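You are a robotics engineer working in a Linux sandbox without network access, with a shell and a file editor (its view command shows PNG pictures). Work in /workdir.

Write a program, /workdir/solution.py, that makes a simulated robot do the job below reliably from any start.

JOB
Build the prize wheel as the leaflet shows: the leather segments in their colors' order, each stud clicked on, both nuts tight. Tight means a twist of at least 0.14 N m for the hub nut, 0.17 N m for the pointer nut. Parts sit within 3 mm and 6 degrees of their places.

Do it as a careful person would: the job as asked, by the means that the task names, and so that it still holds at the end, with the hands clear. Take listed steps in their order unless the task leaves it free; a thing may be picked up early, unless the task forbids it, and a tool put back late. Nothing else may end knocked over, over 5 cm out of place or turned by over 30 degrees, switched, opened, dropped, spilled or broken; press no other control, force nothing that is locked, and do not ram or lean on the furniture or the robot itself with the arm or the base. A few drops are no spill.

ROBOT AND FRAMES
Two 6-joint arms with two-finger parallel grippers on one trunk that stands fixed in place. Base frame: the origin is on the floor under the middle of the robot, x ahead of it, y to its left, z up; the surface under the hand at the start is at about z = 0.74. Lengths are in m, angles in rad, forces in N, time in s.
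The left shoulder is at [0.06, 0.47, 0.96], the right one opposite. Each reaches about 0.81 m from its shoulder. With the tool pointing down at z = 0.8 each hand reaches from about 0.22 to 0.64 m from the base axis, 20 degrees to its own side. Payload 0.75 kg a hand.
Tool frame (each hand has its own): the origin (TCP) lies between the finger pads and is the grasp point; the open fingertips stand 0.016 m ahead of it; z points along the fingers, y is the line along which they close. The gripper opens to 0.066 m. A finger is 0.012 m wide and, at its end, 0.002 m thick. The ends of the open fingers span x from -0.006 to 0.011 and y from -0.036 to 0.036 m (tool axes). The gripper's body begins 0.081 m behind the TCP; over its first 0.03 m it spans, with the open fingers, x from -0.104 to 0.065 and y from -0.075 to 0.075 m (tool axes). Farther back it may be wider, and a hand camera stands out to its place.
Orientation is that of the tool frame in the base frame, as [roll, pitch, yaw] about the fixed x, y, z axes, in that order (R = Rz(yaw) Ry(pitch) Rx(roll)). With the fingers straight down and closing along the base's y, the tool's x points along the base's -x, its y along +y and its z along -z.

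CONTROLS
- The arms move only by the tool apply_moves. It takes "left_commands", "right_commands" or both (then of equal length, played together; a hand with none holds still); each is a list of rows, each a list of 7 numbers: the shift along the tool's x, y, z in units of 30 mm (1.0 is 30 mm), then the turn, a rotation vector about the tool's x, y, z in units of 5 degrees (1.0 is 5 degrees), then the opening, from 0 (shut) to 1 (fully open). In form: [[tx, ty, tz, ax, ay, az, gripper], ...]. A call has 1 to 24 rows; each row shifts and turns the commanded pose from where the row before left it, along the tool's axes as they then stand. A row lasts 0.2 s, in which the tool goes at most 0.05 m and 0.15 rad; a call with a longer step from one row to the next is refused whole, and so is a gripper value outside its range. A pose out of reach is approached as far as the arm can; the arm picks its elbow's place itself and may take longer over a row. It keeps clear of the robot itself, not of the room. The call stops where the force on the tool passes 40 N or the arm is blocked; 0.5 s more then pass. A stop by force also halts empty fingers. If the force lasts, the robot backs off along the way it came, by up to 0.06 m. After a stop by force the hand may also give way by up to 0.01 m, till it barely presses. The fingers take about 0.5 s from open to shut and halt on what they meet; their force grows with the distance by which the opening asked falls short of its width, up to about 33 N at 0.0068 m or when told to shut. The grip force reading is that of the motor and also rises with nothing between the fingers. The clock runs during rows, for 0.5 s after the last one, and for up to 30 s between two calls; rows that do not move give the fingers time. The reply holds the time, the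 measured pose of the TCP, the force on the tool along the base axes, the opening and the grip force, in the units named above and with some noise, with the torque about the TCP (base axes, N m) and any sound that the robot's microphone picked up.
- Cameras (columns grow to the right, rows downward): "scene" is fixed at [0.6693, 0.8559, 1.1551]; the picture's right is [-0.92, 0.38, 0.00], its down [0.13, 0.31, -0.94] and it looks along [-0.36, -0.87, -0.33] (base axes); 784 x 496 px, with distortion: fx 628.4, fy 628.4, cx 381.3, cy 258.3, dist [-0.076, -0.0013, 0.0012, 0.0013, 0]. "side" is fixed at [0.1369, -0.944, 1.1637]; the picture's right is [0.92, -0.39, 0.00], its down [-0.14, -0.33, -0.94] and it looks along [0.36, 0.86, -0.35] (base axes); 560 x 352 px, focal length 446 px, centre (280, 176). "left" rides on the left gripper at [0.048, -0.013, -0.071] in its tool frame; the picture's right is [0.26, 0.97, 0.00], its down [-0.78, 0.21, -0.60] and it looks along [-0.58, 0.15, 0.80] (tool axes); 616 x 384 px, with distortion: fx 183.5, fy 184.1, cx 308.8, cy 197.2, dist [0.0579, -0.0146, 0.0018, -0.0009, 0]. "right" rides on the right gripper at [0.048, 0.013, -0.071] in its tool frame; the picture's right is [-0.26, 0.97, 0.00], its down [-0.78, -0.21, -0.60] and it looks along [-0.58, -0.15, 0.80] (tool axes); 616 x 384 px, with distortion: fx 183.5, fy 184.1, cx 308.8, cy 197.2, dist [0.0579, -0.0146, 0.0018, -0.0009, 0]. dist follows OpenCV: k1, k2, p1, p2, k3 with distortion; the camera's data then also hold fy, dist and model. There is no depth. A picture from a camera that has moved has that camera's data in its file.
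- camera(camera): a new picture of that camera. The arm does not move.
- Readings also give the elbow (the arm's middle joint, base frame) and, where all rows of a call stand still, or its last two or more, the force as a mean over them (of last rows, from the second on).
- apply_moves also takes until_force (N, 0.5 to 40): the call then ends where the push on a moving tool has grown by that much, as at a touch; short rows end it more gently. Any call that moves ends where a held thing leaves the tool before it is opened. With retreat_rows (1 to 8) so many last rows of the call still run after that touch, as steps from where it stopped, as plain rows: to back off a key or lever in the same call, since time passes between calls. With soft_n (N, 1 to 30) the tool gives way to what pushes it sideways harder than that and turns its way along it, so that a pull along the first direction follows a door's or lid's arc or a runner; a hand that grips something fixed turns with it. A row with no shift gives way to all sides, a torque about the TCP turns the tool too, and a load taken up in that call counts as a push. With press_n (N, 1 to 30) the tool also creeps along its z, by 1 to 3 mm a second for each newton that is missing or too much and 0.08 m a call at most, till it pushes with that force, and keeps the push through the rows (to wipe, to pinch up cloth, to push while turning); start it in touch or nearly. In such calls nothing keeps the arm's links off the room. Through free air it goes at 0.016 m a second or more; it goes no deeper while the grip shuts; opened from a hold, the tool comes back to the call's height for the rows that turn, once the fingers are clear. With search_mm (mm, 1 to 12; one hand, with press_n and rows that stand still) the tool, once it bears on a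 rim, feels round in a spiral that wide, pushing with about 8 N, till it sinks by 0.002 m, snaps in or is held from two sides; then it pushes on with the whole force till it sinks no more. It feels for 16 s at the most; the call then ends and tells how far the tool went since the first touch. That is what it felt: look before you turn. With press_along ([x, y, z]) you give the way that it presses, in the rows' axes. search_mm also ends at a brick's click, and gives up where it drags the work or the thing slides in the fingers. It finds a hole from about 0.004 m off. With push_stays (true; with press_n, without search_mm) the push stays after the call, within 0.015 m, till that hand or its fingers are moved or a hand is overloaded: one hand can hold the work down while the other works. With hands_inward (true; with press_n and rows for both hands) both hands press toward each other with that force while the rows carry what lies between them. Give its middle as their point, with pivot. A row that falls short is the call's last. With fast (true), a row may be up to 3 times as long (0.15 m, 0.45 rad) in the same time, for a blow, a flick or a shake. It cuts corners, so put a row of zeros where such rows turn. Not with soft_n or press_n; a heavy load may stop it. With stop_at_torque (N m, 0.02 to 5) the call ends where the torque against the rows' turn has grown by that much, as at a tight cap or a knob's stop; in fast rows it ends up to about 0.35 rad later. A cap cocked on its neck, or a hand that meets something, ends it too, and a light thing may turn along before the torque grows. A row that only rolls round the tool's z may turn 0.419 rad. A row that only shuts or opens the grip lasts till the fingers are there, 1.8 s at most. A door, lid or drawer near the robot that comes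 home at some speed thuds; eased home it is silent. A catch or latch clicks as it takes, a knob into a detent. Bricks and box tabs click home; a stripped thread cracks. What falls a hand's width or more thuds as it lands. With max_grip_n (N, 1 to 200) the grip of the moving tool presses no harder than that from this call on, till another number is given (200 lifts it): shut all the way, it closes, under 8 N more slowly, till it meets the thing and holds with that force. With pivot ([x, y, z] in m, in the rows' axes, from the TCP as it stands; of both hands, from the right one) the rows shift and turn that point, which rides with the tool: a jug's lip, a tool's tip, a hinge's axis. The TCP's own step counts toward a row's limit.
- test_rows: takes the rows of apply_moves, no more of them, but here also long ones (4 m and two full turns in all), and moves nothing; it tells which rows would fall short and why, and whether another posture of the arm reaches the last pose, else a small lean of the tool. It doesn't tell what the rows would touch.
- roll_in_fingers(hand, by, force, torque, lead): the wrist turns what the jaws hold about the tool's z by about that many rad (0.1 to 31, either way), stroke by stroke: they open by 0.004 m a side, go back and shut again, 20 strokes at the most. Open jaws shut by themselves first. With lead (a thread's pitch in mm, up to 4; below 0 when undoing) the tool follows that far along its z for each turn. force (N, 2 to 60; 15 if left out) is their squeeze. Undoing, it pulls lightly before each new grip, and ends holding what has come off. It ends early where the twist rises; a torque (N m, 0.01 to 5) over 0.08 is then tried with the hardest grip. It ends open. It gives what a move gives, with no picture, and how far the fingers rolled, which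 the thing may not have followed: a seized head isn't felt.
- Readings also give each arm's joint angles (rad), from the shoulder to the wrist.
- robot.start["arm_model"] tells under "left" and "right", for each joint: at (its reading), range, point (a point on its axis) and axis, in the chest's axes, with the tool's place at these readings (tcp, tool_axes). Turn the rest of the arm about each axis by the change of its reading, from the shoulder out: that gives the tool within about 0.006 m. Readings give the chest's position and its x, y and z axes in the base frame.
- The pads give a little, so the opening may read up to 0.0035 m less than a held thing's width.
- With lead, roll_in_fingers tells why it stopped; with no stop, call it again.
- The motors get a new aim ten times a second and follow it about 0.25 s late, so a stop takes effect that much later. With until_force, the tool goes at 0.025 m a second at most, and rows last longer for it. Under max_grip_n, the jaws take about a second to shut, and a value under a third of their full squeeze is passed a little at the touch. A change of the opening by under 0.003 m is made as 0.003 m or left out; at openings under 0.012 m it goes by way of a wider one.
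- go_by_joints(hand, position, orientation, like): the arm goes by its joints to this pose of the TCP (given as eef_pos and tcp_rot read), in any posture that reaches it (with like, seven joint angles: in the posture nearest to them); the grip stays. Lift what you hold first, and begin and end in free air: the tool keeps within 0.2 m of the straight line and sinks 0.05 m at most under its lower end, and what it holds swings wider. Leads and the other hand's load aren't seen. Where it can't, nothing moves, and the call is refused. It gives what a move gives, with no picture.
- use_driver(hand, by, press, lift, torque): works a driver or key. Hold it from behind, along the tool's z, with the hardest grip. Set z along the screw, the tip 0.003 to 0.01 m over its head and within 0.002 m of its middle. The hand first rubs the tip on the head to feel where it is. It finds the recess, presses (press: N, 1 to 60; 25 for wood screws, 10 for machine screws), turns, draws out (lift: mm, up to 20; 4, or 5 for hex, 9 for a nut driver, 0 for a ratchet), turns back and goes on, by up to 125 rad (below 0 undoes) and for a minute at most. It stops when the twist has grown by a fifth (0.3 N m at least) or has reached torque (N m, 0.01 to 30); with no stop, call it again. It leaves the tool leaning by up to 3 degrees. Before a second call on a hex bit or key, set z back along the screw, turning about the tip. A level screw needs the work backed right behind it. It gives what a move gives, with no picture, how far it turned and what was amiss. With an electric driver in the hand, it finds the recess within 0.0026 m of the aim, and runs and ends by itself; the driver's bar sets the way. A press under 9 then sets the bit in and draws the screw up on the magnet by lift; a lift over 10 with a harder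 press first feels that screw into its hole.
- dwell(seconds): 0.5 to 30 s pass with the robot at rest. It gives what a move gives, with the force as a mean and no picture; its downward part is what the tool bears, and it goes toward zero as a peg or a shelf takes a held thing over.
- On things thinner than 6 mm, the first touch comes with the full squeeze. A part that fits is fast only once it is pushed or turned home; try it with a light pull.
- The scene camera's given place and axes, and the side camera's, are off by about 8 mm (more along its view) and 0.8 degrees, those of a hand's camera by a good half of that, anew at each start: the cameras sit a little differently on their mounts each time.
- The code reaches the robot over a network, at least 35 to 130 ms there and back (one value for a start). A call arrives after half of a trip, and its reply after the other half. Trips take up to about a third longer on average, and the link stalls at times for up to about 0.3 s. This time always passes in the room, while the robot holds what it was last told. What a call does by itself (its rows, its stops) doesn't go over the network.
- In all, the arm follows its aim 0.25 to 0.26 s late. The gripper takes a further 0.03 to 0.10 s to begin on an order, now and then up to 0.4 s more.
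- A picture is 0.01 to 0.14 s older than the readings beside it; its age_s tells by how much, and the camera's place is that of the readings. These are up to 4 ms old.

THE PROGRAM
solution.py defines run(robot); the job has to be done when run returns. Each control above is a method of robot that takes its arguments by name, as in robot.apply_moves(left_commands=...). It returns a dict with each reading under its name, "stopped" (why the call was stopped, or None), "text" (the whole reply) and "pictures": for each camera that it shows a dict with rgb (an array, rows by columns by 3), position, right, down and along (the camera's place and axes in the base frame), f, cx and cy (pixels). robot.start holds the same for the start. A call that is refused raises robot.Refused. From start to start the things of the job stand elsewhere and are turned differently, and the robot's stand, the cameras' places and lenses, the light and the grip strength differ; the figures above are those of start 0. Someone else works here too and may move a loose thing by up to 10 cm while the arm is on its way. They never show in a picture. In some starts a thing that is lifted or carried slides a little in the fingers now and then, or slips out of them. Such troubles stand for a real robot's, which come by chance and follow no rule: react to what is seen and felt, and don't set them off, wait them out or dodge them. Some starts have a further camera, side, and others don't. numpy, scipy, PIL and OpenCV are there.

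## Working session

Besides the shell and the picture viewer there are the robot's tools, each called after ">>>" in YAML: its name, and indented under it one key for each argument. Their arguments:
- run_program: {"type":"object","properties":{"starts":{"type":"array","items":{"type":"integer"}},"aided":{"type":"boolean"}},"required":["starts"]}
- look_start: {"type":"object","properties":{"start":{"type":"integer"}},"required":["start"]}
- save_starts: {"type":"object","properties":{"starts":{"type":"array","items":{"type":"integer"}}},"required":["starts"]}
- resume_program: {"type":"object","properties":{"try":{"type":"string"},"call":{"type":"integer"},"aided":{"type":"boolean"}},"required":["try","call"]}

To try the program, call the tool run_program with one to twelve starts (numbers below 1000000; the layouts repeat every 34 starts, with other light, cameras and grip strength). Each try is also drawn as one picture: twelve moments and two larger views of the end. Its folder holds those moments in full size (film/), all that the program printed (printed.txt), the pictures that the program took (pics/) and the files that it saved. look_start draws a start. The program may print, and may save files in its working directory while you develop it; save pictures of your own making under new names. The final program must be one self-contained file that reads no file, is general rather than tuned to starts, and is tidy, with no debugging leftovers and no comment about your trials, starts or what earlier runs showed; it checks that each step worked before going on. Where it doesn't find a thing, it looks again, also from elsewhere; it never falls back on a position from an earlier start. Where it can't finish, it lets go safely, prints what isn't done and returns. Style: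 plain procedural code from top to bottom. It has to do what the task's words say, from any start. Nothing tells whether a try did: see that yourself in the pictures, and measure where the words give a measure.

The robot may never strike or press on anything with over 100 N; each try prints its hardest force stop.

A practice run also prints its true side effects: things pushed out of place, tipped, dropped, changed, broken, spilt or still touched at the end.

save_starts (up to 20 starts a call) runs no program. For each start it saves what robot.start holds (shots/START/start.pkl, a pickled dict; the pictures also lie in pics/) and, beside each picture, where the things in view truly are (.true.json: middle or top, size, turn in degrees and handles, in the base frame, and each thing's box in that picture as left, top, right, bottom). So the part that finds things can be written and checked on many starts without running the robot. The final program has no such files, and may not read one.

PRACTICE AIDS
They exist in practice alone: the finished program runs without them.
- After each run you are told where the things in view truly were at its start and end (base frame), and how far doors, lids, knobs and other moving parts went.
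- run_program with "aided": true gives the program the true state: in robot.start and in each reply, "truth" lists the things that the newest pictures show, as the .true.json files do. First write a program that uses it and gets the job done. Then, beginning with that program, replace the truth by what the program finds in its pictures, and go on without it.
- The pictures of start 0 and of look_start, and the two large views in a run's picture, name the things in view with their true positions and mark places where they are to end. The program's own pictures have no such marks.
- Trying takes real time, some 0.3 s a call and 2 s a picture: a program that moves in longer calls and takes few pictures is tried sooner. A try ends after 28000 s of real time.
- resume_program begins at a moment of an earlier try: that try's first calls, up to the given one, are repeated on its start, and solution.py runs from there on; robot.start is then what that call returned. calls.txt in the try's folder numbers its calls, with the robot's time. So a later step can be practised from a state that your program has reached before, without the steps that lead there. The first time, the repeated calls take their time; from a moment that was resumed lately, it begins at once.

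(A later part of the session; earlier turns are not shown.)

>>> run_program:
  starts: [273,278,282,284,285,286,287,288,289,290,291,292]
  aided: true

```text
start 273: the program ran to its end; ended at 2418 s after 1375 calls; force stops 0; side effects: none; picture: runs/037_start273/film.png
truly, at the start (base frame, m): wheel plinth middle [0.428, -0.06, 0.8], turned -90.0 degrees; nylon bush middle [0.352, 0.165, 0.76], turned -90.0 degrees; wheel disc middle [0.531, 0.304, 0.769], turned 167.0 degrees; red leather segment middle [0.524, -0.245, 0.759], turned 0.0 degrees; cream leather segment middle [0.328, -0.46, 0.759], turned 176.0 degrees; blue leather segment middle [0.407, -0.217, 0.759], turned 0.0 degrees; yellow leather segment middle [0.567, -0.46, 0.759], turned 30.0 degrees; black leather segment middle [0.567, -0.338, 0.759], turned 97.0 degrees; green leather segment middle [0.294, -0.219, 0.759], turned 143.0 degrees; hub cover middle [0.43, 0.098, 0.761], turned -90.0 degrees; pointer post middle [0.358, 0.098, 0.782], turned -90.0 degrees; pointer arrow middle [0.497, 0.102, 0.757], turned -147.0 degrees; dome stud middle [0.271, 0.333, 0.759], turned 24.0 degrees; dome stud middle [0.25, 0.273, 0.747], turned 90.0 degrees; dome stud middle [0.335, 0.368, 0.747], turned 66.0 degrees; dome stud middle [0.283, -0.078, 0.759], turned -103.0 degrees
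truly, at the end (base frame, m): wheel plinth middle [0.393, -0.159, 0.8], turned -89.0 degrees; nylon bush middle [0.365, -0.159, 0.78], turned 42.0 degrees; wheel disc middle [0.366, -0.159, 0.805], turned -27.0 degrees; red leather segment middle [0.428, -0.156, 0.803], turned 3.0 degrees; cream leather segment middle [0.394, -0.104, 0.803], turned 63.0 degrees; blue leather segment middle [0.331, -0.107, 0.803], turned 124.0 degrees; yellow leather segment middle [0.304, -0.162, 0.803], turned -177.0 degrees; black leather segment middle [0.337, -0.214, 0.803], turned -117.0 degrees; green leather segment middle [0.4, -0.212, 0.803], turned -57.0 degrees; hub cover middle [0.366, -0.159, 0.821], turned -172.0 degrees; pointer post middle [0.491, -0.157, 0.802], turned -178.0 degrees; pointer arrow middle [0.468, -0.157, 0.837], turned -89.0 degrees; dome stud middle [0.396, -0.1, 0.818], turned -55.0 degrees; dome stud middle [0.432, -0.155, 0.818], turned -42.0 degrees; dome stud middle [0.402, -0.214, 0.818], turned -60.0 degrees; dome stud middle [0.336, -0.218, 0.818], turned -3.0 degrees
The wheel is built.
calls 1375 pics 262 real 4430

start 278: the program ran to its end; ended at 2879 s after 1583 calls; force stops 0; side effects: none; picture: runs/037_start278/film.png
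truly, at the start (base frame, m): wheel plinth middle [0.428, -0.01, 0.8], turned -90.0 degrees; nylon bush middle [0.416, 0.289, 0.76], turned -104.0 degrees; wheel disc middle [0.563, 0.363, 0.769], turned 7.0 degrees; red leather segment middle [0.549, -0.216, 0.759], turned 9.0 degrees; cream leather segment middle [0.3, -0.345, 0.759], turned 18.0 degrees; blue leather segment middle [0.431, -0.195, 0.759], turned 0.0 degrees; yellow leather segment middle [0.571, -0.339, 0.759], turned 95.0 degrees; black leather segment middle [0.412, -0.403, 0.759], turned 103.0 degrees; green leather segment middle [0.329, -0.213, 0.759], turned -40.0 degrees; hub cover middle [0.43, 0.148, 0.761], turned -90.0 degrees; pointer post middle [0.354, 0.162, 0.782], turned -2.0 degrees; pointer arrow middle [0.505, 0.164, 0.757], turned 152.0 degrees; dome stud middle [0.275, 0.372, 0.759], turned 52.0 degrees; dome stud middle [0.296, 0.452, 0.747], turned -173.0 degrees; dome stud middle [0.268, 0.328, 0.759], turned -93.0 degrees; dome stud middle [0.283, 0.083, 0.759], turned 108.0 degrees
truly, at the end (base frame, m): wheel plinth middle [0.389, -0.159, 0.8], turned -87.0 degrees; nylon bush middle [0.362, -0.16, 0.78], turned 95.0 degrees; wheel disc middle [0.361, -0.16, 0.805], turned 154.0 degrees; red leather segment middle [0.423, -0.157, 0.803], turned 4.0 degrees; cream leather segment middle [0.389, -0.105, 0.803], turned 65.0 degrees; blue leather segment middle [0.327, -0.108, 0.803], turned 124.0 degrees; yellow leather segment middle [0.3, -0.165, 0.803], turned -176.0 degrees; black leather segment middle [0.334, -0.216, 0.803], turned -115.0 degrees; green leather segment middle [0.396, -0.212, 0.803], turned -56.0 degrees; hub cover middle [0.361, -0.16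, 0.821], turned -136.0 degrees; pointer post middle [0.486, -0.153, 0.802], turned 3.0 degrees; pointer arrow middle [0.463, -0.154, 0.837], turned -88.0 degrees; dome stud middle [0.39, -0.101, 0.818], turned 28.0 degrees; dome stud middle [0.427, -0.156, 0.818], turned 164.0 degrees; dome stud middle [0.325, -0.105, 0.818], turned 123.0 degrees; dome stud middle [0.332, -0.219, 0.818], turned -82.0 degrees
Mishap: the arrow has slid in the fingers.
Mishap: the left arm was stopped in row 5 (left hand): the held thing left the tool.
Mishap: the pointer nut is not where it was.
Mishap: the pointer nut is not where it was.
Mishap: the left arm was stopped in row 12 (left hand): the held thing left the tool.
The wheel is built.
calls 1583 pics 319 real 4711

start 282: the program ran to its end; ended at 2046 s after 1152 calls; force stops 0; side effects: none; picture: runs/037_start282/film.png
truly, at the start (base frame, m): wheel plinth middle [0.478, -0.06, 0.8], turned -90.0 degrees; nylon bush middle [0.551, 0.189, 0.76], turned 26.0 degrees; wheel disc middle [0.544, 0.349, 0.769], turned 92.0 degrees; red leather segment middle [0.574, -0.245, 0.759], turned 0.0 degrees; cream leather segment middle [0.366, -0.351, 0.759], turned 105.0 degrees; blue leather segment middle [0.481, -0.245, 0.759], turned 0.0 degrees; yellow leather segment middle [0.567, -0.424, 0.759], turned -6.0 degrees; black leather segment middle [0.481, -0.37, 0.759], turned 0.0 degrees; green leather segment middle [0.367, -0.228, 0.759], turned -67.0 degrees; hub cover middle [0.485, 0.09, 0.761], turned 46.0 degrees; pointer post middle [0.408, 0.098, 0.782], turned -90.0 degrees; pointer arrow middle [0.584, 0.109, 0.757], turned 40.0 degrees; dome stud middle [0.273, 0.288, 0.747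], turned 93.0 degrees; dome stud middle [0.33, -0.036, 0.759], turned 28.0 degrees; dome stud middle [0.307, 0.191, 0.747], turned -104.0 degrees; dome stud middle [0.32, 0.248, 0.759], turned 130.0 degrees
truly, at the end (base frame, m): wheel plinth middle [0.434, -0.218, 0.8], turned -86.0 degrees; nylon bush middle [0.407, -0.22, 0.78], turned -150.0 degrees; wheel disc middle [0.407, -0.22, 0.805], turned -87.0 degrees; red leather segment middle [0.468, -0.217, 0.803], turned 3.0 degrees; cream leather segment middle [0.435, -0.164, 0.803], turned 64.0 degrees; blue leather segment middle [0.372, -0.168, 0.803], turned 124.0 degrees; yellow leather segment middle [0.344, -0.224, 0.803], turned -176.0 degrees; black leather segment middle [0.379, -0.276, 0.803], turned -116.0 degrees; green leather segment middle [0.441, -0.273, 0.803], turned -56.0 degrees; hub cover middle [0.407, -0.22, 0.821], turned 155.0 degrees; pointer post middle [0.532, -0.211, 0.802], turned -85.0 degrees; pointer arrow middle [0.509, -0.212, 0.837], turned -86.0 degrees; dome stud middle [0.437, -0.161, 0.818], turned -112.0 degrees; dome stud middle [0.443, -0.275, 0.818], turned 100.0 degrees; dome stud middle [0.377, -0.279, 0.818], turned -22.0 degrees; dome stud middle [0.473, -0.216, 0.818], turned 7.0 degrees
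The wheel is built.
calls 1152 pics 245 real 4051

start 284: the program ran to its end; ended at 3191 s after 1841 calls; force stops 0; side effects: none; picture: runs/037_start284/film.png
truly, at the start (base frame, m): wheel plinth middle [0.478, 0.04, 0.8], turned -90.0 degrees; nylon bush middle [0.402, 0.265, 0.76], turned -90.0 degrees; wheel disc middle [0.559, 0.397, 0.769], turned -104.0 degrees; red leather segment middle [0.574, -0.145, 0.759], turned 0.0 degrees; cream leather segment middle [0.333, -0.296, 0.759], turned 80.0 degrees; blue leather segment middle [0.481, -0.149, 0.759], turned -158.0 degrees; yellow leather segment middle [0.59, -0.329, 0.759], turned 145.0 degrees; black leather segment middle [0.481, -0.27, 0.759], turned 0.0 degrees; green leather segment middle [0.358, -0.148, 0.759], turned -35.0 degrees; hub cover middle [0.48, 0.198, 0.761], turned -90.0 degrees; pointer post middle [0.424, 0.214, 0.782], turned -28.0 degrees; pointer arrow middle [0.56, 0.199, 0.757], turned 77.0 degrees; dome stud middle [0.342, 0.393, 0.759], turned 146.0 degrees; dome stud middle [0.42, 0.476, 0.747], turned -180.0 degrees; dome stud middle [0.32, 0.468, 0.747], turned 0.0 degrees; dome stud middle [0.306, 0.344, 0.747], turned 27.0 degrees
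truly, at the end (base frame, m): wheel plinth middle [0.419, -0.184, 0.8], turned -72.0 degrees; nylon bush middle [0.393, -0.192, 0.78], turned 19.0 degrees; wheel disc middle [0.392, -0.192, 0.805], turned 109.0 degrees; red leather segment middle [0.451, -0.172, 0.803], turned 20.0 degrees; cream leather segment middle [0.405, -0.131, 0.803], turned 80.0 degrees; blue leather segment middle [0.346, -0.152, 0.803], turned 139.0 degrees; yellow leather segment middle [0.334, -0.213, 0.803], turned -160.0 degrees; black leather segment middle [0.381, -0.253, 0.803], turned -101.0 degrees; green leather segment middle [0.44, -0.233, 0.803], turned -42.0 degrees; hub cover middle [0.392, -0.192, 0.821], turned 109.0 degrees; pointer post middle [0.511, -0.154, 0.802], turned -72.0 degrees; pointer arrow middle [0.49, -0.161, 0.837], turned -73.0 degrees; dome stud middle [0.343, -0.149, 0.818], turned 155.0 degrees; dome stud middle [0.33, -0.214, 0.818], turned -64.0 degrees; dome stud middle [0.442, -0.236, 0.818], turned -86.0 degrees; dome stud middle [0.455, -0.171, 0.818], turned -58.0 degrees
Mishap: the hub nut is not where it was.
The wheel is built.
calls 1841 pics 342 real 5181

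start 285: the program ran to its end; ended at 2334 s after 1242 calls; force stops 0; side effects: none; picture: runs/037_start285/film.png
truly, at the start (base frame, m): wheel plinth middle [0.478, -0.11, 0.8], turned -90.0 degrees; nylon bush middle [0.402, 0.115, 0.76], turned -90.0 degrees; wheel disc middle [0.591, 0.243, 0.769], turned -1.0 degrees; red leather segment middle [0.574, -0.295, 0.759], turned 0.0 degrees; cream leather segment middle [0.357, -0.388, 0.759], turned 1.0 degrees; blue leather segment middle [0.481, -0.295, 0.759], turned 0.0 degrees; yellow leather segment middle [0.574, -0.467, 0.759], turned -79.0 degrees; black leather segment middle [0.473, -0.478, 0.759], turned 168.0 degrees; green leather segment middle [0.345, -0.29, 0.759], turned -89.0 degrees; hub cover middle [0.48, 0.048, 0.761], turned -90.0 degrees; pointer post middle [0.408, 0.048, 0.782], turned -90.0 degrees; pointer arrow middle [0.545, 0.072, 0.757], turned -159.0 degrees; dome stud middle [0.338, 0.233, 0.759], turned -102.0 degrees; dome stud middle [0.351, 0.192, 0.759], turned -87.0 degrees; dome stud middle [0.321, -0.096, 0.759], turned 71.0 degrees; dome stud middle [0.316, 0.044, 0.759], turned 149.0 degrees
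truly, at the end (base frame, m): wheel plinth middle [0.434, -0.209, 0.8], turned -88.0 degrees; nylon bush middle [0.406, -0.21, 0.78], turned -147.0 degrees; wheel disc middle [0.406, -0.21, 0.805], turned 92.0 degrees; red leather segment middle [0.468, -0.207, 0.803], turned 2.0 degrees; cream leather segment middle [0.435, -0.155, 0.803], turned 62.0 degrees; blue leather segment middle [0.373, -0.157, 0.803], turned 123.0 degrees; yellow leather segment middle [0.344, -0.212, 0.803], turned -177.0 degrees; black leather segment middle [0.377, -0.265, 0.803], turned -118.0 degrees; green leather segment middle [0.44, -0.262, 0.803], turned -58.0 degrees; hub cover middle [0.406, -0.21, 0.821], turned -159.0 degrees; pointer post middle [0.532, -0.205, 0.802], turned -177.0 degrees; pointer arrow middle [0.509, -0.206, 0.837], turned -88.0 degrees; dome stud middle [0.442, -0.266, 0.818], turned 72.0 degrees; dome stud middle [0.437, -0.152, 0.818], turned 85.0 degrees; dome stud middle [0.472, -0.207, 0.818], turned -34.0 degrees; dome stud middle [0.34, -0.213, 0.818], turned -30.0 degrees
Mishap: the bush is not where it was.
Mishap: the green has slid in the fingers.
The wheel is built.
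calls 1242 pics 256 real 4455

start 286: the program ran to its end; ended at 2956 s after 1639 calls; force stops 0; side effects: none; picture: runs/037_start286/film.png
truly, at the start (base frame, m): wheel plinth middle [0.478, -0.11, 0.8], turned -90.0 degrees; nylon bush middle [0.402, 0.115, 0.76], turned -90.0 degrees; wheel disc middle [0.617, 0.252, 0.769], turned -97.0 degrees; red leather segment middle [0.574, -0.295, 0.759], turned 0.0 degrees; cream leather segment middle [0.588, -0.411, 0.759], turned 4.0 degrees; blue leather segment middle [0.481, -0.295, 0.759], turned 0.0 degrees; yellow leather segment middle [0.669, -0.396, 0.754], turned -173.0 degrees; black leather segment middle [0.481, -0.42, 0.759], turned 0.0 degrees; green leather segment middle [0.345, -0.279, 0.759], turned -30.0 degrees; hub cover middle [0.468, 0.034, 0.761], turned 57.0 degrees; pointer post middle [0.395, 0.051, 0.782], turned -23.0 degrees; pointer arrow middle [0.593, 0.066, 0.757], turned -61.0 degrees; dome stud middle [0.35, 0.187, 0.759], turned 105.0 degrees; dome stud middle [0.307, 0.244, 0.747], turned 174.0 degrees; dome stud middle [0.338, 0.319, 0.747], turned 155.0 degrees; dome stud middle [0.317, 0.129, 0.759], turned 138.0 degrees
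truly, at the end (base frame, m): wheel plinth middle [0.425, -0.199, 0.8], turned -89.0 degrees; nylon bush middle [0.397, -0.2, 0.78], turned 149.0 degrees; wheel disc middle [0.398, -0.199, 0.805], turned 31.0 degrees; red leather segment middle [0.459, -0.197, 0.803], turned 1.0 degrees; cream leather segment middle [0.428, -0.145, 0.803], turned 61.0 degrees; blue leather segment middle [0.366, -0.146, 0.803], turned 121.0 degrees; yellow leather segment middle [0.336, -0.201, 0.803], turned -179.0 degrees; black leather segment middle [0.368, -0.254, 0.803], turned -118.0 degrees; green leather segment middle [0.429, -0.252, 0.803], turned -59.0 degrees; hub cover middle [0.398, -0.199, 0.821], turned -176.0 degrees; pointer post middle [0.522, -0.197, 0.802], turned -89.0 degrees; pointer arrow middle [0.5, -0.197, 0.837], turned -89.0 degrees; dome stud middle [0.432, -0.255, 0.818], turned -116.0 degrees; dome stud middle [0.429, -0.141, 0.818], turned 180.0 degrees; dome stud middle [0.464, -0.198, 0.818], turned -4.0 degrees; dome stud middle [0.363, -0.142, 0.818], turned -97.0 degrees
Mishap: the disc does not find its pin.
Mishap: the black cannot be gripped as planned.
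Mishap: the right arm was stopped in row 2 (right hand): the held thing left the tool.
Mishap: the cover has slipped.
Mishap: the right arm was stopped in row 1 (right hand): the held thing left the tool.
The wheel is built.
calls 1639 pics 311 real 5216

start 287: the program ran to its end; ended at 3428 s after 2112 calls; force stops 0; side effects: none; picture: runs/037_start287/film.png
truly, at the start (base frame, m): wheel plinth middle [0.478, -0.06, 0.8], turned -90.0 degrees; nylon bush middle [0.414, 0.168, 0.76], turned -3.0 degrees; wheel disc middle [0.604, 0.293, 0.769], turned 71.0 degrees; red leather segment middle [0.598, -0.265, 0.759], turned -170.0 degrees; cream leather segment middle [0.357, -0.377, 0.759], turned -145.0 degrees; blue leather segment middle [0.504, -0.248, 0.759], turned -169.0 degrees; yellow leather segment middle [0.631, -0.43, 0.759], turned -67.0 degrees; black leather segment middle [0.476, -0.392, 0.759], turned -149.0 degrees; green leather segment middle [0.414, -0.262, 0.759], turned 5.0 degrees; hub cover middle [0.48, 0.098, 0.761], turned -90.0 degrees; pointer post middle [0.546, 0.094, 0.782], turned 2.0 degrees; pointer arrow middle [0.591, 0.087, 0.757], turned 169.0 degrees; dome stud middle [0.332, 0.352, 0.759], turned 139.0 degrees; dome stud middle [0.32, 0.294, 0.759], turned -67.0 degrees; dome stud middle [0.35, 0.233, 0.759], turned -90.0 degrees; dome stud middle [0.35, 0.187, 0.759], turned -90.0 degrees
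truly, at the end (base frame, m): wheel plinth middle [0.425, -0.186, 0.8], turned -86.0 degrees; nylon bush middle [0.397, -0.188, 0.78], turned -18.0 degrees; wheel disc middle [0.397, -0.188, 0.805], turned -28.0 degrees; red leather segment middle [0.459, -0.185, 0.803], turned 2.0 degrees; cream leather segment middle [0.426, -0.133, 0.803], turned 62.0 degrees; blue leather segment middle [0.364, -0.135, 0.803], turned 121.0 degrees; yellow leather segment middle [0.334, -0.189, 0.803], turned -178.0 degrees; black leather segment middle [0.367, -0.243, 0.803], turned -119.0 degrees; green leather segment middle [0.429, -0.24, 0.803], turned -58.0 degrees; hub cover middle [0.397, -0.188, 0.821], turned -32.0 degrees; pointer post middle [0.522, -0.18, 0.802], turned -86.0 degrees; pointer arrow middle [0.499, -0.181, 0.837], turned -87.0 degrees; dome stud middle [0.362, -0.132, 0.818], turned 80.0 degrees; dome stud middle [0.366, -0.246, 0.818], turned 12.0 degrees; dome stud middle [0.331, -0.19, 0.818], turned -71.0 degrees; dome stud middle [0.428, -0.13, 0.818], turned 134.0 degrees
Mishap: the cream does not find its pin.
Mishap: the red cannot be gripped as planned.
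Mishap: the stud 1 does not find its pin.
The wheel is built.
calls 2112 pics 358 real 5485

start 288: the program ran to its end; ended at 270 s after 126 calls; force stops 0; side effects: none; picture: runs/037_start288/film.png
truly, at the start (base frame, m): wheel plinth middle [0.428, -0.06, 0.8], turned -90.0 degrees; nylon bush middle [0.352, 0.165, 0.76], turned -90.0 degrees; wheel disc middle [0.541, 0.294, 0.769], turned 48.0 degrees; red leather segment middle [0.524, -0.245, 0.759], turned 0.0 degrees; cream leather segment middle [0.325, -0.362, 0.759], turned -157.0 degrees; blue leather segment middle [0.431, -0.245, 0.759], turned 0.0 degrees; yellow leather segment middle [0.587, -0.43, 0.759], turned 7.0 degrees; black leather segment middle [0.47, -0.392, 0.759], turned -107.0 degrees; green leather segment middle [0.338, -0.214, 0.759], turned 86.0 degrees; hub cover middle [0.43, 0.098, 0.761], turned -90.0 degrees; pointer post middle [0.335, 0.108, 0.782], turned -100.0 degrees; pointer arrow middle [0.528, 0.096, 0.757], turned 108.0 degrees; dome stud middle [0.332, 0.335, 0.759], turned -79.0 degrees; dome stud middle [0.279, 0.337, 0.759], turned 103.0 degrees; dome stud middle [0.267, 0.287, 0.759], turned 84.0 degrees; dome stud middle [0.268, -0.077, 0.759], turned -122.0 degrees
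truly, at the end (base frame, m): wheel plinth middle [0.428, -0.06, 0.8], turned -90.0 degrees; nylon bush middle [0.352, 0.165, 0.76], turned -90.0 degrees; wheel disc middle [0.541, 0.294, 0.769], turned 48.0 degrees; red leather segment middle [0.524, -0.245, 0.759], turned 0.0 degrees; cream leather segment middle [0.325, -0.362, 0.759], turned -157.0 degrees; blue leather segment middle [0.431, -0.245, 0.759], turned 0.0 degrees; yellow leather segment middle [0.587, -0.43, 0.759], turned 7.0 degrees; black leather segment middle [0.47, -0.392, 0.759], turned -107.0 degrees; green leather segment middle [0.338, -0.214, 0.759], turned 86.0 degrees; hub cover middle [0.43, 0.098, 0.761], turned -90.0 degrees; pointer post middle [0.304, 0.074, 0.763], turned -12.0 degrees; pointer arrow middle [0.528, 0.096, 0.757], turned 108.0 degrees; dome stud middle [0.332, 0.335, 0.759], turned -79.0 degrees; dome stud middle [0.279, 0.337, 0.759], turned 103.0 degrees; dome stud middle [0.267, 0.287, 0.759], turned 84.0 degrees; dome stud middle [0.268, -0.077, 0.759], turned -122.0 degrees
Mishap: the fingers are held up beside the bush.
Mishap: the fingers are held up beside the bush.
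Mishap: the fingers are held up beside the bush.
Mishap: the fingers are held up beside the bush.
Mishap: the fingers are held up beside the bush.
Mishap: the fingers are held up beside the bush.
Mishap: the fingers are held up beside the bush.
Stopped: the fingers are held up beside the bush. Not done: disc not mounted, blue not mounted, cream not mounted, red not mounted, green not mounted, black not mounted, yellow not mounted, cover not mounted, bush not mounted, arrow not mounted, post not mounted, hub nut not mounted, pointer nut not mounted, stud 1 not mounted, stud 2 not mounted, stud 3 not mounted, stud 4 not mounted, stud 5 not mounted, stud 6 not mounted, red turned to the pointer.
calls 126 pics 40 real 600

start 289: the program ran to its end; ended at 3058 s after 1719 calls; force stops 0; side effects: none; picture: runs/037_start289/film.png
truly, at the start (base frame, m): wheel plinth middle [0.478, 0.04, 0.8], turned -90.0 degrees; nylon bush middle [0.402, 0.265, 0.76], turned -90.0 degrees; wheel disc middle [0.601, 0.381, 0.769], turned 100.0 degrees; red leather segment middle [0.587, -0.157, 0.759], turned 14.0 degrees; cream leather segment middle [0.351, -0.33, 0.759], turned 37.0 degrees; blue leather segment middle [0.496, -0.133, 0.759], turned 6.0 degrees; yellow leather segment middle [0.594, -0.356, 0.759], turned 115.0 degrees; black leather segment middle [0.481, -0.27, 0.759], turned 0.0 degrees; green leather segment middle [0.38, -0.159, 0.759], turned -82.0 degrees; hub cover middle [0.48, 0.198, 0.761], turned -90.0 degrees; pointer post middle [0.408, 0.198, 0.782], turned -90.0 degrees; pointer arrow middle [0.587, 0.183, 0.757], turned -134.0 degrees; dome stud middle [0.335, 0.335, 0.759], turned -60.0 degrees; dome stud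 middle [0.317, 0.264, 0.759], turned 114.0 degrees; dome stud middle [0.321, 0.42, 0.759], turned -1.0 degrees; dome stud middle [0.293, 0.462, 0.748], turned -133.0 degrees
truly, at the end (base frame, m): wheel plinth middle [0.415, -0.194, 0.8], turned -78.0 degrees; nylon bush middle [0.388, -0.199, 0.78], turned 129.0 degrees; wheel disc middle [0.388, -0.199, 0.805], turned -18.0 degrees; red leather segment middle [0.449, -0.186, 0.803], turned 12.0 degrees; cream leather segment middle [0.406, -0.14, 0.803], turned 72.0 degrees; blue leather segment middle [0.346, -0.154, 0.803], turned 132.0 degrees; yellow leather segment middle [0.327, -0.212, 0.803], turned -167.0 degrees; black leather segment middle [0.369, -0.258, 0.803], turned -107.0 degrees; green leather segment middle [0.429, -0.246, 0.803], turned -47.0 degrees; hub cover middle [0.388, -0.199, 0.821], turned 126.0 degrees; pointer post middle [0.51, -0.174, 0.802], turned -168.0 degrees; pointer arrow middle [0.488, -0.179, 0.837], turned -78.0 degrees; dome stud middle [0.408, -0.136, 0.818], turned -62.0 degrees; dome stud middle [0.452, -0.185, 0.818], turned 52.0 degrees; dome stud middle [0.323, -0.213, 0.818], turned -80.0 degrees; dome stud middle [0.432, -0.248, 0.818], turned 107.0 degrees
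Mishap: the blue is not where it was.
Mishap: the pointer nut has slipped.
Mishap: the left arm was stopped in row 1 (left hand): the held thing left the tool.
The wheel is built.
calls 1719 pics 313 real 5030

start 290: the program ran to its end; ended at 2569 s after 1427 calls; force stops 0; side effects: none; picture: runs/037_start290/film.png
truly, at the start (base frame, m): wheel plinth middle [0.385, -0.178, 0.8], turned -98.0 degrees; nylon bush middle [0.423, 0.058, 0.76], turned -6.0 degrees; wheel disc middle [0.586, 0.17, 0.769], turned 85.0 degrees; red leather segment middle [0.524, -0.345, 0.759], turned 0.0 degrees; cream leather segment middle [0.311, -0.502, 0.759], turned 26.0 degrees; blue leather segment middle [0.431, -0.345, 0.759], turned 0.0 degrees; yellow leather segment middle [0.549, -0.544, 0.759], turned 96.0 degrees; black leather segment middle [0.601, -0.451, 0.758], turned -96.0 degrees; green leather segment middle [0.338, -0.345, 0.759], turned 0.0 degrees; hub cover middle [0.43, -0.002, 0.761], turned -90.0 degrees; pointer post middle [0.349, 0.023, 0.782], turned -40.0 degrees; pointer arrow middle [0.554, -0.087, 0.757], turned -171.0 degrees; dome stud middle [0.315, 0.207, 0.759], turned 17.0 degrees; dome stud middle [0.266, 0.099, 0.759], turned 80.0 degrees; dome stud middle [0.397, 0.254, 0.759], turned 91.0 degrees; dome stud middle [0.328, 0.072, 0.759], turned 121.0 degrees
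truly, at the end (base frame, m): wheel plinth middle [0.327, -0.171, 0.8], turned -108.0 degrees; nylon bush middle [0.301, -0.162, 0.78], turned -141.0 degrees; wheel disc middle [0.301, -0.162, 0.805], turned -170.0 degrees; red leather segment middle [0.359, -0.183, 0.803], turned -19.0 degrees; cream leather segment middle [0.347, -0.122, 0.803], turned 41.0 degrees; blue leather segment middle [0.29, -0.101, 0.803], turned 102.0 degrees; yellow leather segment middle [0.243, -0.141, 0.803], turned 161.0 degrees; black leather segment middle [0.254, -0.202, 0.803], turned -139.0 degrees; green leather segment middle [0.313, -0.223, 0.803], turned -80.0 degrees; hub cover middle [0.301, -0.162, 0.821], turned 28.0 degrees; pointer post middle [0.42, -0.201, 0.802], turned -108.0 degrees; pointer arrow middle [0.398, -0.194, 0.837], turned -109.0 degrees; dome stud middle [0.289, -0.097, 0.818], turned 134.0 degrees; dome stud middle [0.363, -0.184, 0.818], turned 136.0 degrees; dome stud middle [0.351, -0.119, 0.818], turned -174.0 degrees; dome stud middle [0.25, -0.205, 0.818], turned -2.0 degrees
Mishap: the black is not where it was.
Mishap: the fingers missed the pointer nut.
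Mishap: the wheel is not where it was.
The wheel is built.
calls 1427 pics 267 real 4563

start 291: the program ran to its end; ended at 5705 s after 2840 calls; force stops 3, the hardest at 41 N; side effects: none; picture: runs/037_start291/film.png
truly, at the start (base frame, m): wheel plinth middle [0.478, -0.06, 0.8], turned -90.0 degrees; nylon bush middle [0.402, 0.165, 0.76], turned -90.0 degrees; wheel disc middle [0.6, 0.288, 0.769], turned 99.0 degrees; red leather segment middle [0.581, -0.214, 0.759], turned -117.0 degrees; cream leather segment middle [0.346, -0.361, 0.759], turned 28.0 degrees; blue leather segment middle [0.481, -0.245, 0.759], turned 0.0 degrees; yellow leather segment middle [0.586, -0.436, 0.759], turned 123.0 degrees; black leather segment middle [0.485, -0.348, 0.759], turned -2.0 degrees; green leather segment middle [0.381, -0.254, 0.759], turned 88.0 degrees; hub cover middle [0.493, 0.09, 0.761], turned -59.0 degrees; pointer post middle [0.408, 0.098, 0.782], turned -90.0 degrees; pointer arrow middle [0.577, 0.098, 0.757], turned -90.0 degrees; dome stud middle [0.331, 0.368, 0.747], turned -175.0 degrees; dome stud middle [0.336, 0.317, 0.759], turned 148.0 degrees; dome stud middle [0.32, 0.141, 0.759], turned 152.0 degrees; dome stud middle [0.307, 0.091, 0.747], turned 153.0 degrees
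truly, at the end (base frame, m): wheel plinth middle [0.425, -0.185, 0.8], turned -86.0 degrees; nylon bush middle [0.397, -0.187, 0.78], turned 7.0 degrees; wheel disc middle [0.397, -0.187, 0.805], turned -84.0 degrees; red leather segment middle [0.459, -0.181, 0.803], turned 6.0 degrees; cream leather segment middle [0.423, -0.131, 0.803], turned 66.0 degrees; blue leather segment middle [0.361, -0.137, 0.803], turned 126.0 degrees; yellow leather segment middle [0.336, -0.194, 0.803], turned -174.0 degrees; black leather segment middle [0.372, -0.244, 0.803], turned -114.0 degrees; green leather segment middle [0.434, -0.237, 0.803], turned -54.0 degrees; hub cover middle [0.397, -0.187, 0.821], turned 154.0 degrees; pointer post middle [0.522, -0.178, 0.802], turned -86.0 degrees; pointer arrow middle [0.499, -0.179, 0.837], turned -86.0 degrees; dome stud middle [0.463, -0.18, 0.818], turned 65.0 degrees; dome stud middle [0.37, -0.247, 0.818], turned -148.0 degrees; dome stud middle [0.436, -0.241, 0.818], turned 171.0 degrees; dome stud middle [0.424, -0.127, 0.818], turned 57.0 degrees
Mishap: the stud 3 does not find its pin.
Mishap: the stud 5 does not find its pin.
Mishap: the left arm was stopped in row 2 (left hand): the force on the tool passed its limit at 40 N (the readings are from after the stop).
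Mishap: the fingers are held up beside the stud 6.
Mishap: the left arm was stopped in row 2 (left hand): the force on the tool passed its limit at 41 N (the readings are from after the stop).
Mishap: the stud 6 does not find its pin.
Mishap: the right arm was stopped in row 4 (right hand): the force on the tool passed its limit at 40 N (the readings are from after the stop).
Mishap: the right arm was stopped in row 7 (right hand): the held thing left the tool.
Mishap: the pointer nut is not to be found.
Mishap: the pointer nut is not to be found.
Mishap: the pointer nut is not to be found.
Mishap: the pointer nut is not to be found.
Mishap: the pointer nut is not to be found.
Stopped: the pointer nut is not to be found. Not done: pointer nut not mounted, red turned to the pointer.
calls 2840 pics 682 real 7448

start 292: the program ran to its end; ended at 2308 s after 1303 calls; force stops 0; side effects: none; picture: runs/037_start292/film.png
truly, at the start (base frame, m): wheel plinth middle [0.478, -0.21, 0.8], turned -90.0 degrees; nylon bush middle [0.402, 0.015, 0.76], turned -90.0 degrees; wheel disc middle [0.548, 0.17, 0.769], turned 92.0 degrees; red leather segment middle [0.574, -0.395, 0.759], turned 0.0 degrees; cream leather segment middle [0.345, -0.536, 0.759], turned -65.0 degrees; blue leather segment middle [0.5, -0.363, 0.759], turned 174.0 degrees; yellow leather segment middle [0.624, -0.599, 0.759], turned -56.0 degrees; black leather segment middle [0.495, -0.618, 0.759], turned -26.0 degrees; green leather segment middle [0.354, -0.38, 0.759], turned -100.0 degrees; hub cover middle [0.48, -0.052, 0.761], turned -90.0 degrees; pointer post middle [0.422, -0.034, 0.782], turned -117.0 degrees; pointer arrow middle [0.577, -0.052,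 0.757], turned -90.0 degrees; dome stud middle [0.316, 0.194, 0.759], turned -179.0 degrees; dome stud middle [0.322, 0.159, 0.759], turned 180.0 degrees; dome stud middle [0.307, -0.042, 0.747], turned 90.0 degrees; dome stud middle [0.35, 0.037, 0.759], turned -90.0 degrees
truly, at the end (base frame, m): wheel plinth middle [0.43, -0.216, 0.8], turned -86.0 degrees; nylon bush middle [0.403, -0.218, 0.78], turned -88.0 degrees; wheel disc middle [0.403, -0.218, 0.805], turned 33.0 degrees; red leather segment middle [0.464, -0.214, 0.803], turned 3.0 degrees; cream leather segment middle [0.431, -0.162, 0.803], turned 62.0 degrees; blue leather segment middle [0.369, -0.166, 0.803], turned 122.0 degrees; yellow leather segment middle [0.341, -0.222, 0.803], turned -176.0 degrees; black leather segment middle [0.375, -0.273, 0.803], turned -116.0 degrees; green leather segment middle [0.437, -0.269, 0.803], turned -57.0 degrees; hub cover middle [0.403, -0.218, 0.821], turned 38.0 degrees; pointer post middle [0.527, -0.209, 0.802], turned -175.0 degrees; pointer arrow middle [0.505, -0.211, 0.837], turned -86.0 degrees; dome stud middle [0.374, -0.277, 0.818], turned -81.0 degrees; dome stud middle [0.337, -0.222, 0.818], turned -52.0 degrees; dome stud middle [0.367, -0.163, 0.818], turned 30.0 degrees; dome stud middle [0.469, -0.214, 0.818], turned -123.0 degrees
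The wheel is built.
calls 1303 pics 257 real 4061
```

```bash
cd /workdir && cat runs/037_start288/log.txt | cut -c1-260 | head -120
```

```text
[34 60] leaflet 0.8244506511563688 [ 0.183 -0.04 ]
[34 60] spots pointer nut [0.76 0.46 0.41 0.38 0.34 0.29 0.29 0.25]
[34 60] spots stud [0.73 0.72 0.61 0.59 0.59 0.47 0.33 0.31]
[34 60] missing [] [array([ 5.065,  0.016, -0.083], dtype=float32), array([ 4.8  , -0.107, -0.139], dtype=float32)]
[34 60] STATE survey call 34
[34 60] PLAN bush ('left', 20, 0, np.float64(2.67))
[36 95] look bush+80 mat+96
[37 97] poise [ 0.6 -1.  -1.6]
[38 97] look bush+70
[39 98] swing [-2.2  0.5 -2.7]
[40 100] poise [-0.1  0.1 -1.6]
[41 102] grasp bush [-2.8  0.3 -4.9 -0.2 -0.5 -0.2] short 5.6 way [ 0.  0. 20.]
[42 103] on short 5.3 [-5.7  7.5 20.2]
[42 103] TROUBLE the fingers are held up beside the bush 
[44 107] look mat+91
[47 114] look mat+81
[47 114] located bush [0.356 0.164 0.76 ] lean 0 T:[-4.  1.  0.] y-90 t0 z[0.752, 0.768]
[47 114] PLAN bush ('left', 20, 0, np.float64(2.57))
[49 119] look bush+83 mat+99
[50 122] poise [-3.5 -0.7 -0.7]
[51 124] poise [ 0.1  0.2 -0.6]
[52 124] look bush+75
[53 126] grasp bush [-2.5 -0.8 -4.8  0.5 -0.4  0.3] short 5.3 way [ 0.  0. 20.]
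[54 127] on short 5.2 [-4.2  6.4 20.4]
[54 127] TROUBLE the fingers are held up beside the bush 
[56 132] look mat+88
[59 139] look mat+86
[59 139] located bush [0.356 0.163 0.76 ] lean 0 T:[-4.  2.  0.] y-90 t0 z[0.752, 0.768]
[59 139] PLAN bush ('left', 20, 0, np.float64(2.77))
[61 144] look bush+84 mat+99
[62 147] poise [-0.1  1.3 -1.2]
[63 147] look bush+73
[64 148] swing [-0.5 -0.1 -1.6]
[65 150] poise [0.  0.4 0.1]
[66 152] grasp bush [-2.6 -0.8 -4.5 -0.1 -0.6  0.3] short 5.1 way [ 0.  0. 20.]
[67 153] on short 5.1 [-4.2  4.  21. ]
[67 153] TROUBLE the fingers are held up beside the bush 
[70 160] look mat+89
[73 166] look mat+71
[73 166] located bush [0.356 0.163 0.76 ] lean 0 T:[-4.  2.  0.] y-90 t0 z[0.752, 0.768]
[73 166] PLAN bush ('left', 20, 0, np.float64(2.82))
[76 174] look bush+83 mat+96
[77 177] poise [-0.3 -1.5 -0.1]
[78 177] look bush+69
[79 178] swing [-3.4  1.2 -1.9]
[80 180] poise [-0.  -0.3 -1.5]
[81 182] grasp bush [-3.4  0.5 -4.4 -0.2 -0.4  0. ] short 5.3 way [ 0.  0. 20.]
[82 183] on short 5.1 [-2.3  4.4 18.5]
[82 183] TROUBLE the fingers are held up beside the bush 
[84 186] look mat+93
[87 193] look mat+79
[87 193] located bush [0.356 0.163 0.76 ] lean 0 T:[-4.  2.  0.] y-90 t0 z[0.752, 0.768]
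[87 193] PLAN bush ('left', -20, 0, np.float64(2.88))
[90 202] look bush+99 mat+94
[91 204] poise [ 0.3 -0.3 -1.3]
[92 204] look bush+89
[93 206] swing [-2.5  2.7 -3.1]
[94 208] poise [ 0.2 -0.3  0.4]
[95 209] grasp bush [ 2.7 -1.3 -4.7  0.1  0.4  0. ] short 5.3 way [ 0.  0. 20.]
[96 210] on short 5.3 [-2.1  2.3 21.6]
[96 210] TROUBLE the fingers are held up beside the bush 
[98 214] look mat+88
[101 221] look mat+79
[101 221] located bush [0.356 0.163 0.76 ] lean 0 T:[-4.  2.  0.] y-90 t0 z[0.752, 0.768]
[101 221] PLAN bush ('left', 20, 0, np.float64(2.89))
[104 230] look bush+79 mat+95
[105 233] poise [-2.5 -1.1 -0.8]
[106 233] look bush+69
[107 234] swing [-2.2  1.2 -2.2]
[108 236] poise [-0.2 -1.6  0.2]
[109 237] swing [-0.9  0.8 -1.3]
[110 239] poise [-0.1  0.1 -0.3]
[111 240] grasp bush [-2.  -0.2 -4.6 -0.2 -0.2 -0.1] short 5.0 way [ 0.  0. 20.]
[112 241] on short 4.9 [-6.4  8.  20.7]
[112 241] TROUBLE the fingers are held up beside the bush 
[114 244] look mat+92
[117 251] look mat+81
[117 251] located bush [0.356 0.163 0.76 ] lean 0 T:[-4.  2.  0.] y-90 t0 z[0.752, 0.768]
[117 251] PLAN bush ('left', -20, 0, np.float64(2.93))
[119 256] look bush+97 mat+95
[120 259] poise [-1.  -0.7 -0.4]
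[121 259] look bush+90
[122 260] swing [-0.7  0.1 -1. ]
[123 262] poise [ 0.3 -0.3  0.5]
[124 264] grasp bush [ 2.4  0.2 -4.7  0.   0.3  0.4] short 5.2 way [ 0.  0. 20.]
[125 265] on short 5.1 [-1.1  3.1 18.2]
[125 265] TROUBLE the fingers are held up beside the bush 
[125 265] Traceback (most recent call last):
  File "solution.py", line 2522, in run
    build()
    ~~~~~^^
  File "solution.py", line 2480, in build
    persist(mount, name)
    ~~~~~~~^^^^^^^^^^^^^
  File "solution.py", line 2442, in persist
    raise mishap
  File "solution.py", line 2437, in persist
    return step(*arguments)
  File "solution.py", line 2345, in mount
    hand, thing = put_on(name)
                  ~~~~~~^^^^^^
  File "solution.py", line 2335, in put_on
    plan = fetch(name)
  File "solution.py", line 2067, in fetch
    take(thing, plan)
    ~~~~^^^^^^^^^^^^^
  File "solution.py", line 1832, in take
    grasp(thing, plan)
    ~~~~~^^^^^^^^^^^^^
  File "solution.py", line 1813, in grasp
    raise Trouble(f'the fingers are held up beside the {thing.name}')
<run_path>.Trouble: the fingers are held up beside the bush

[126 270] END 40 pics 600 s real
```

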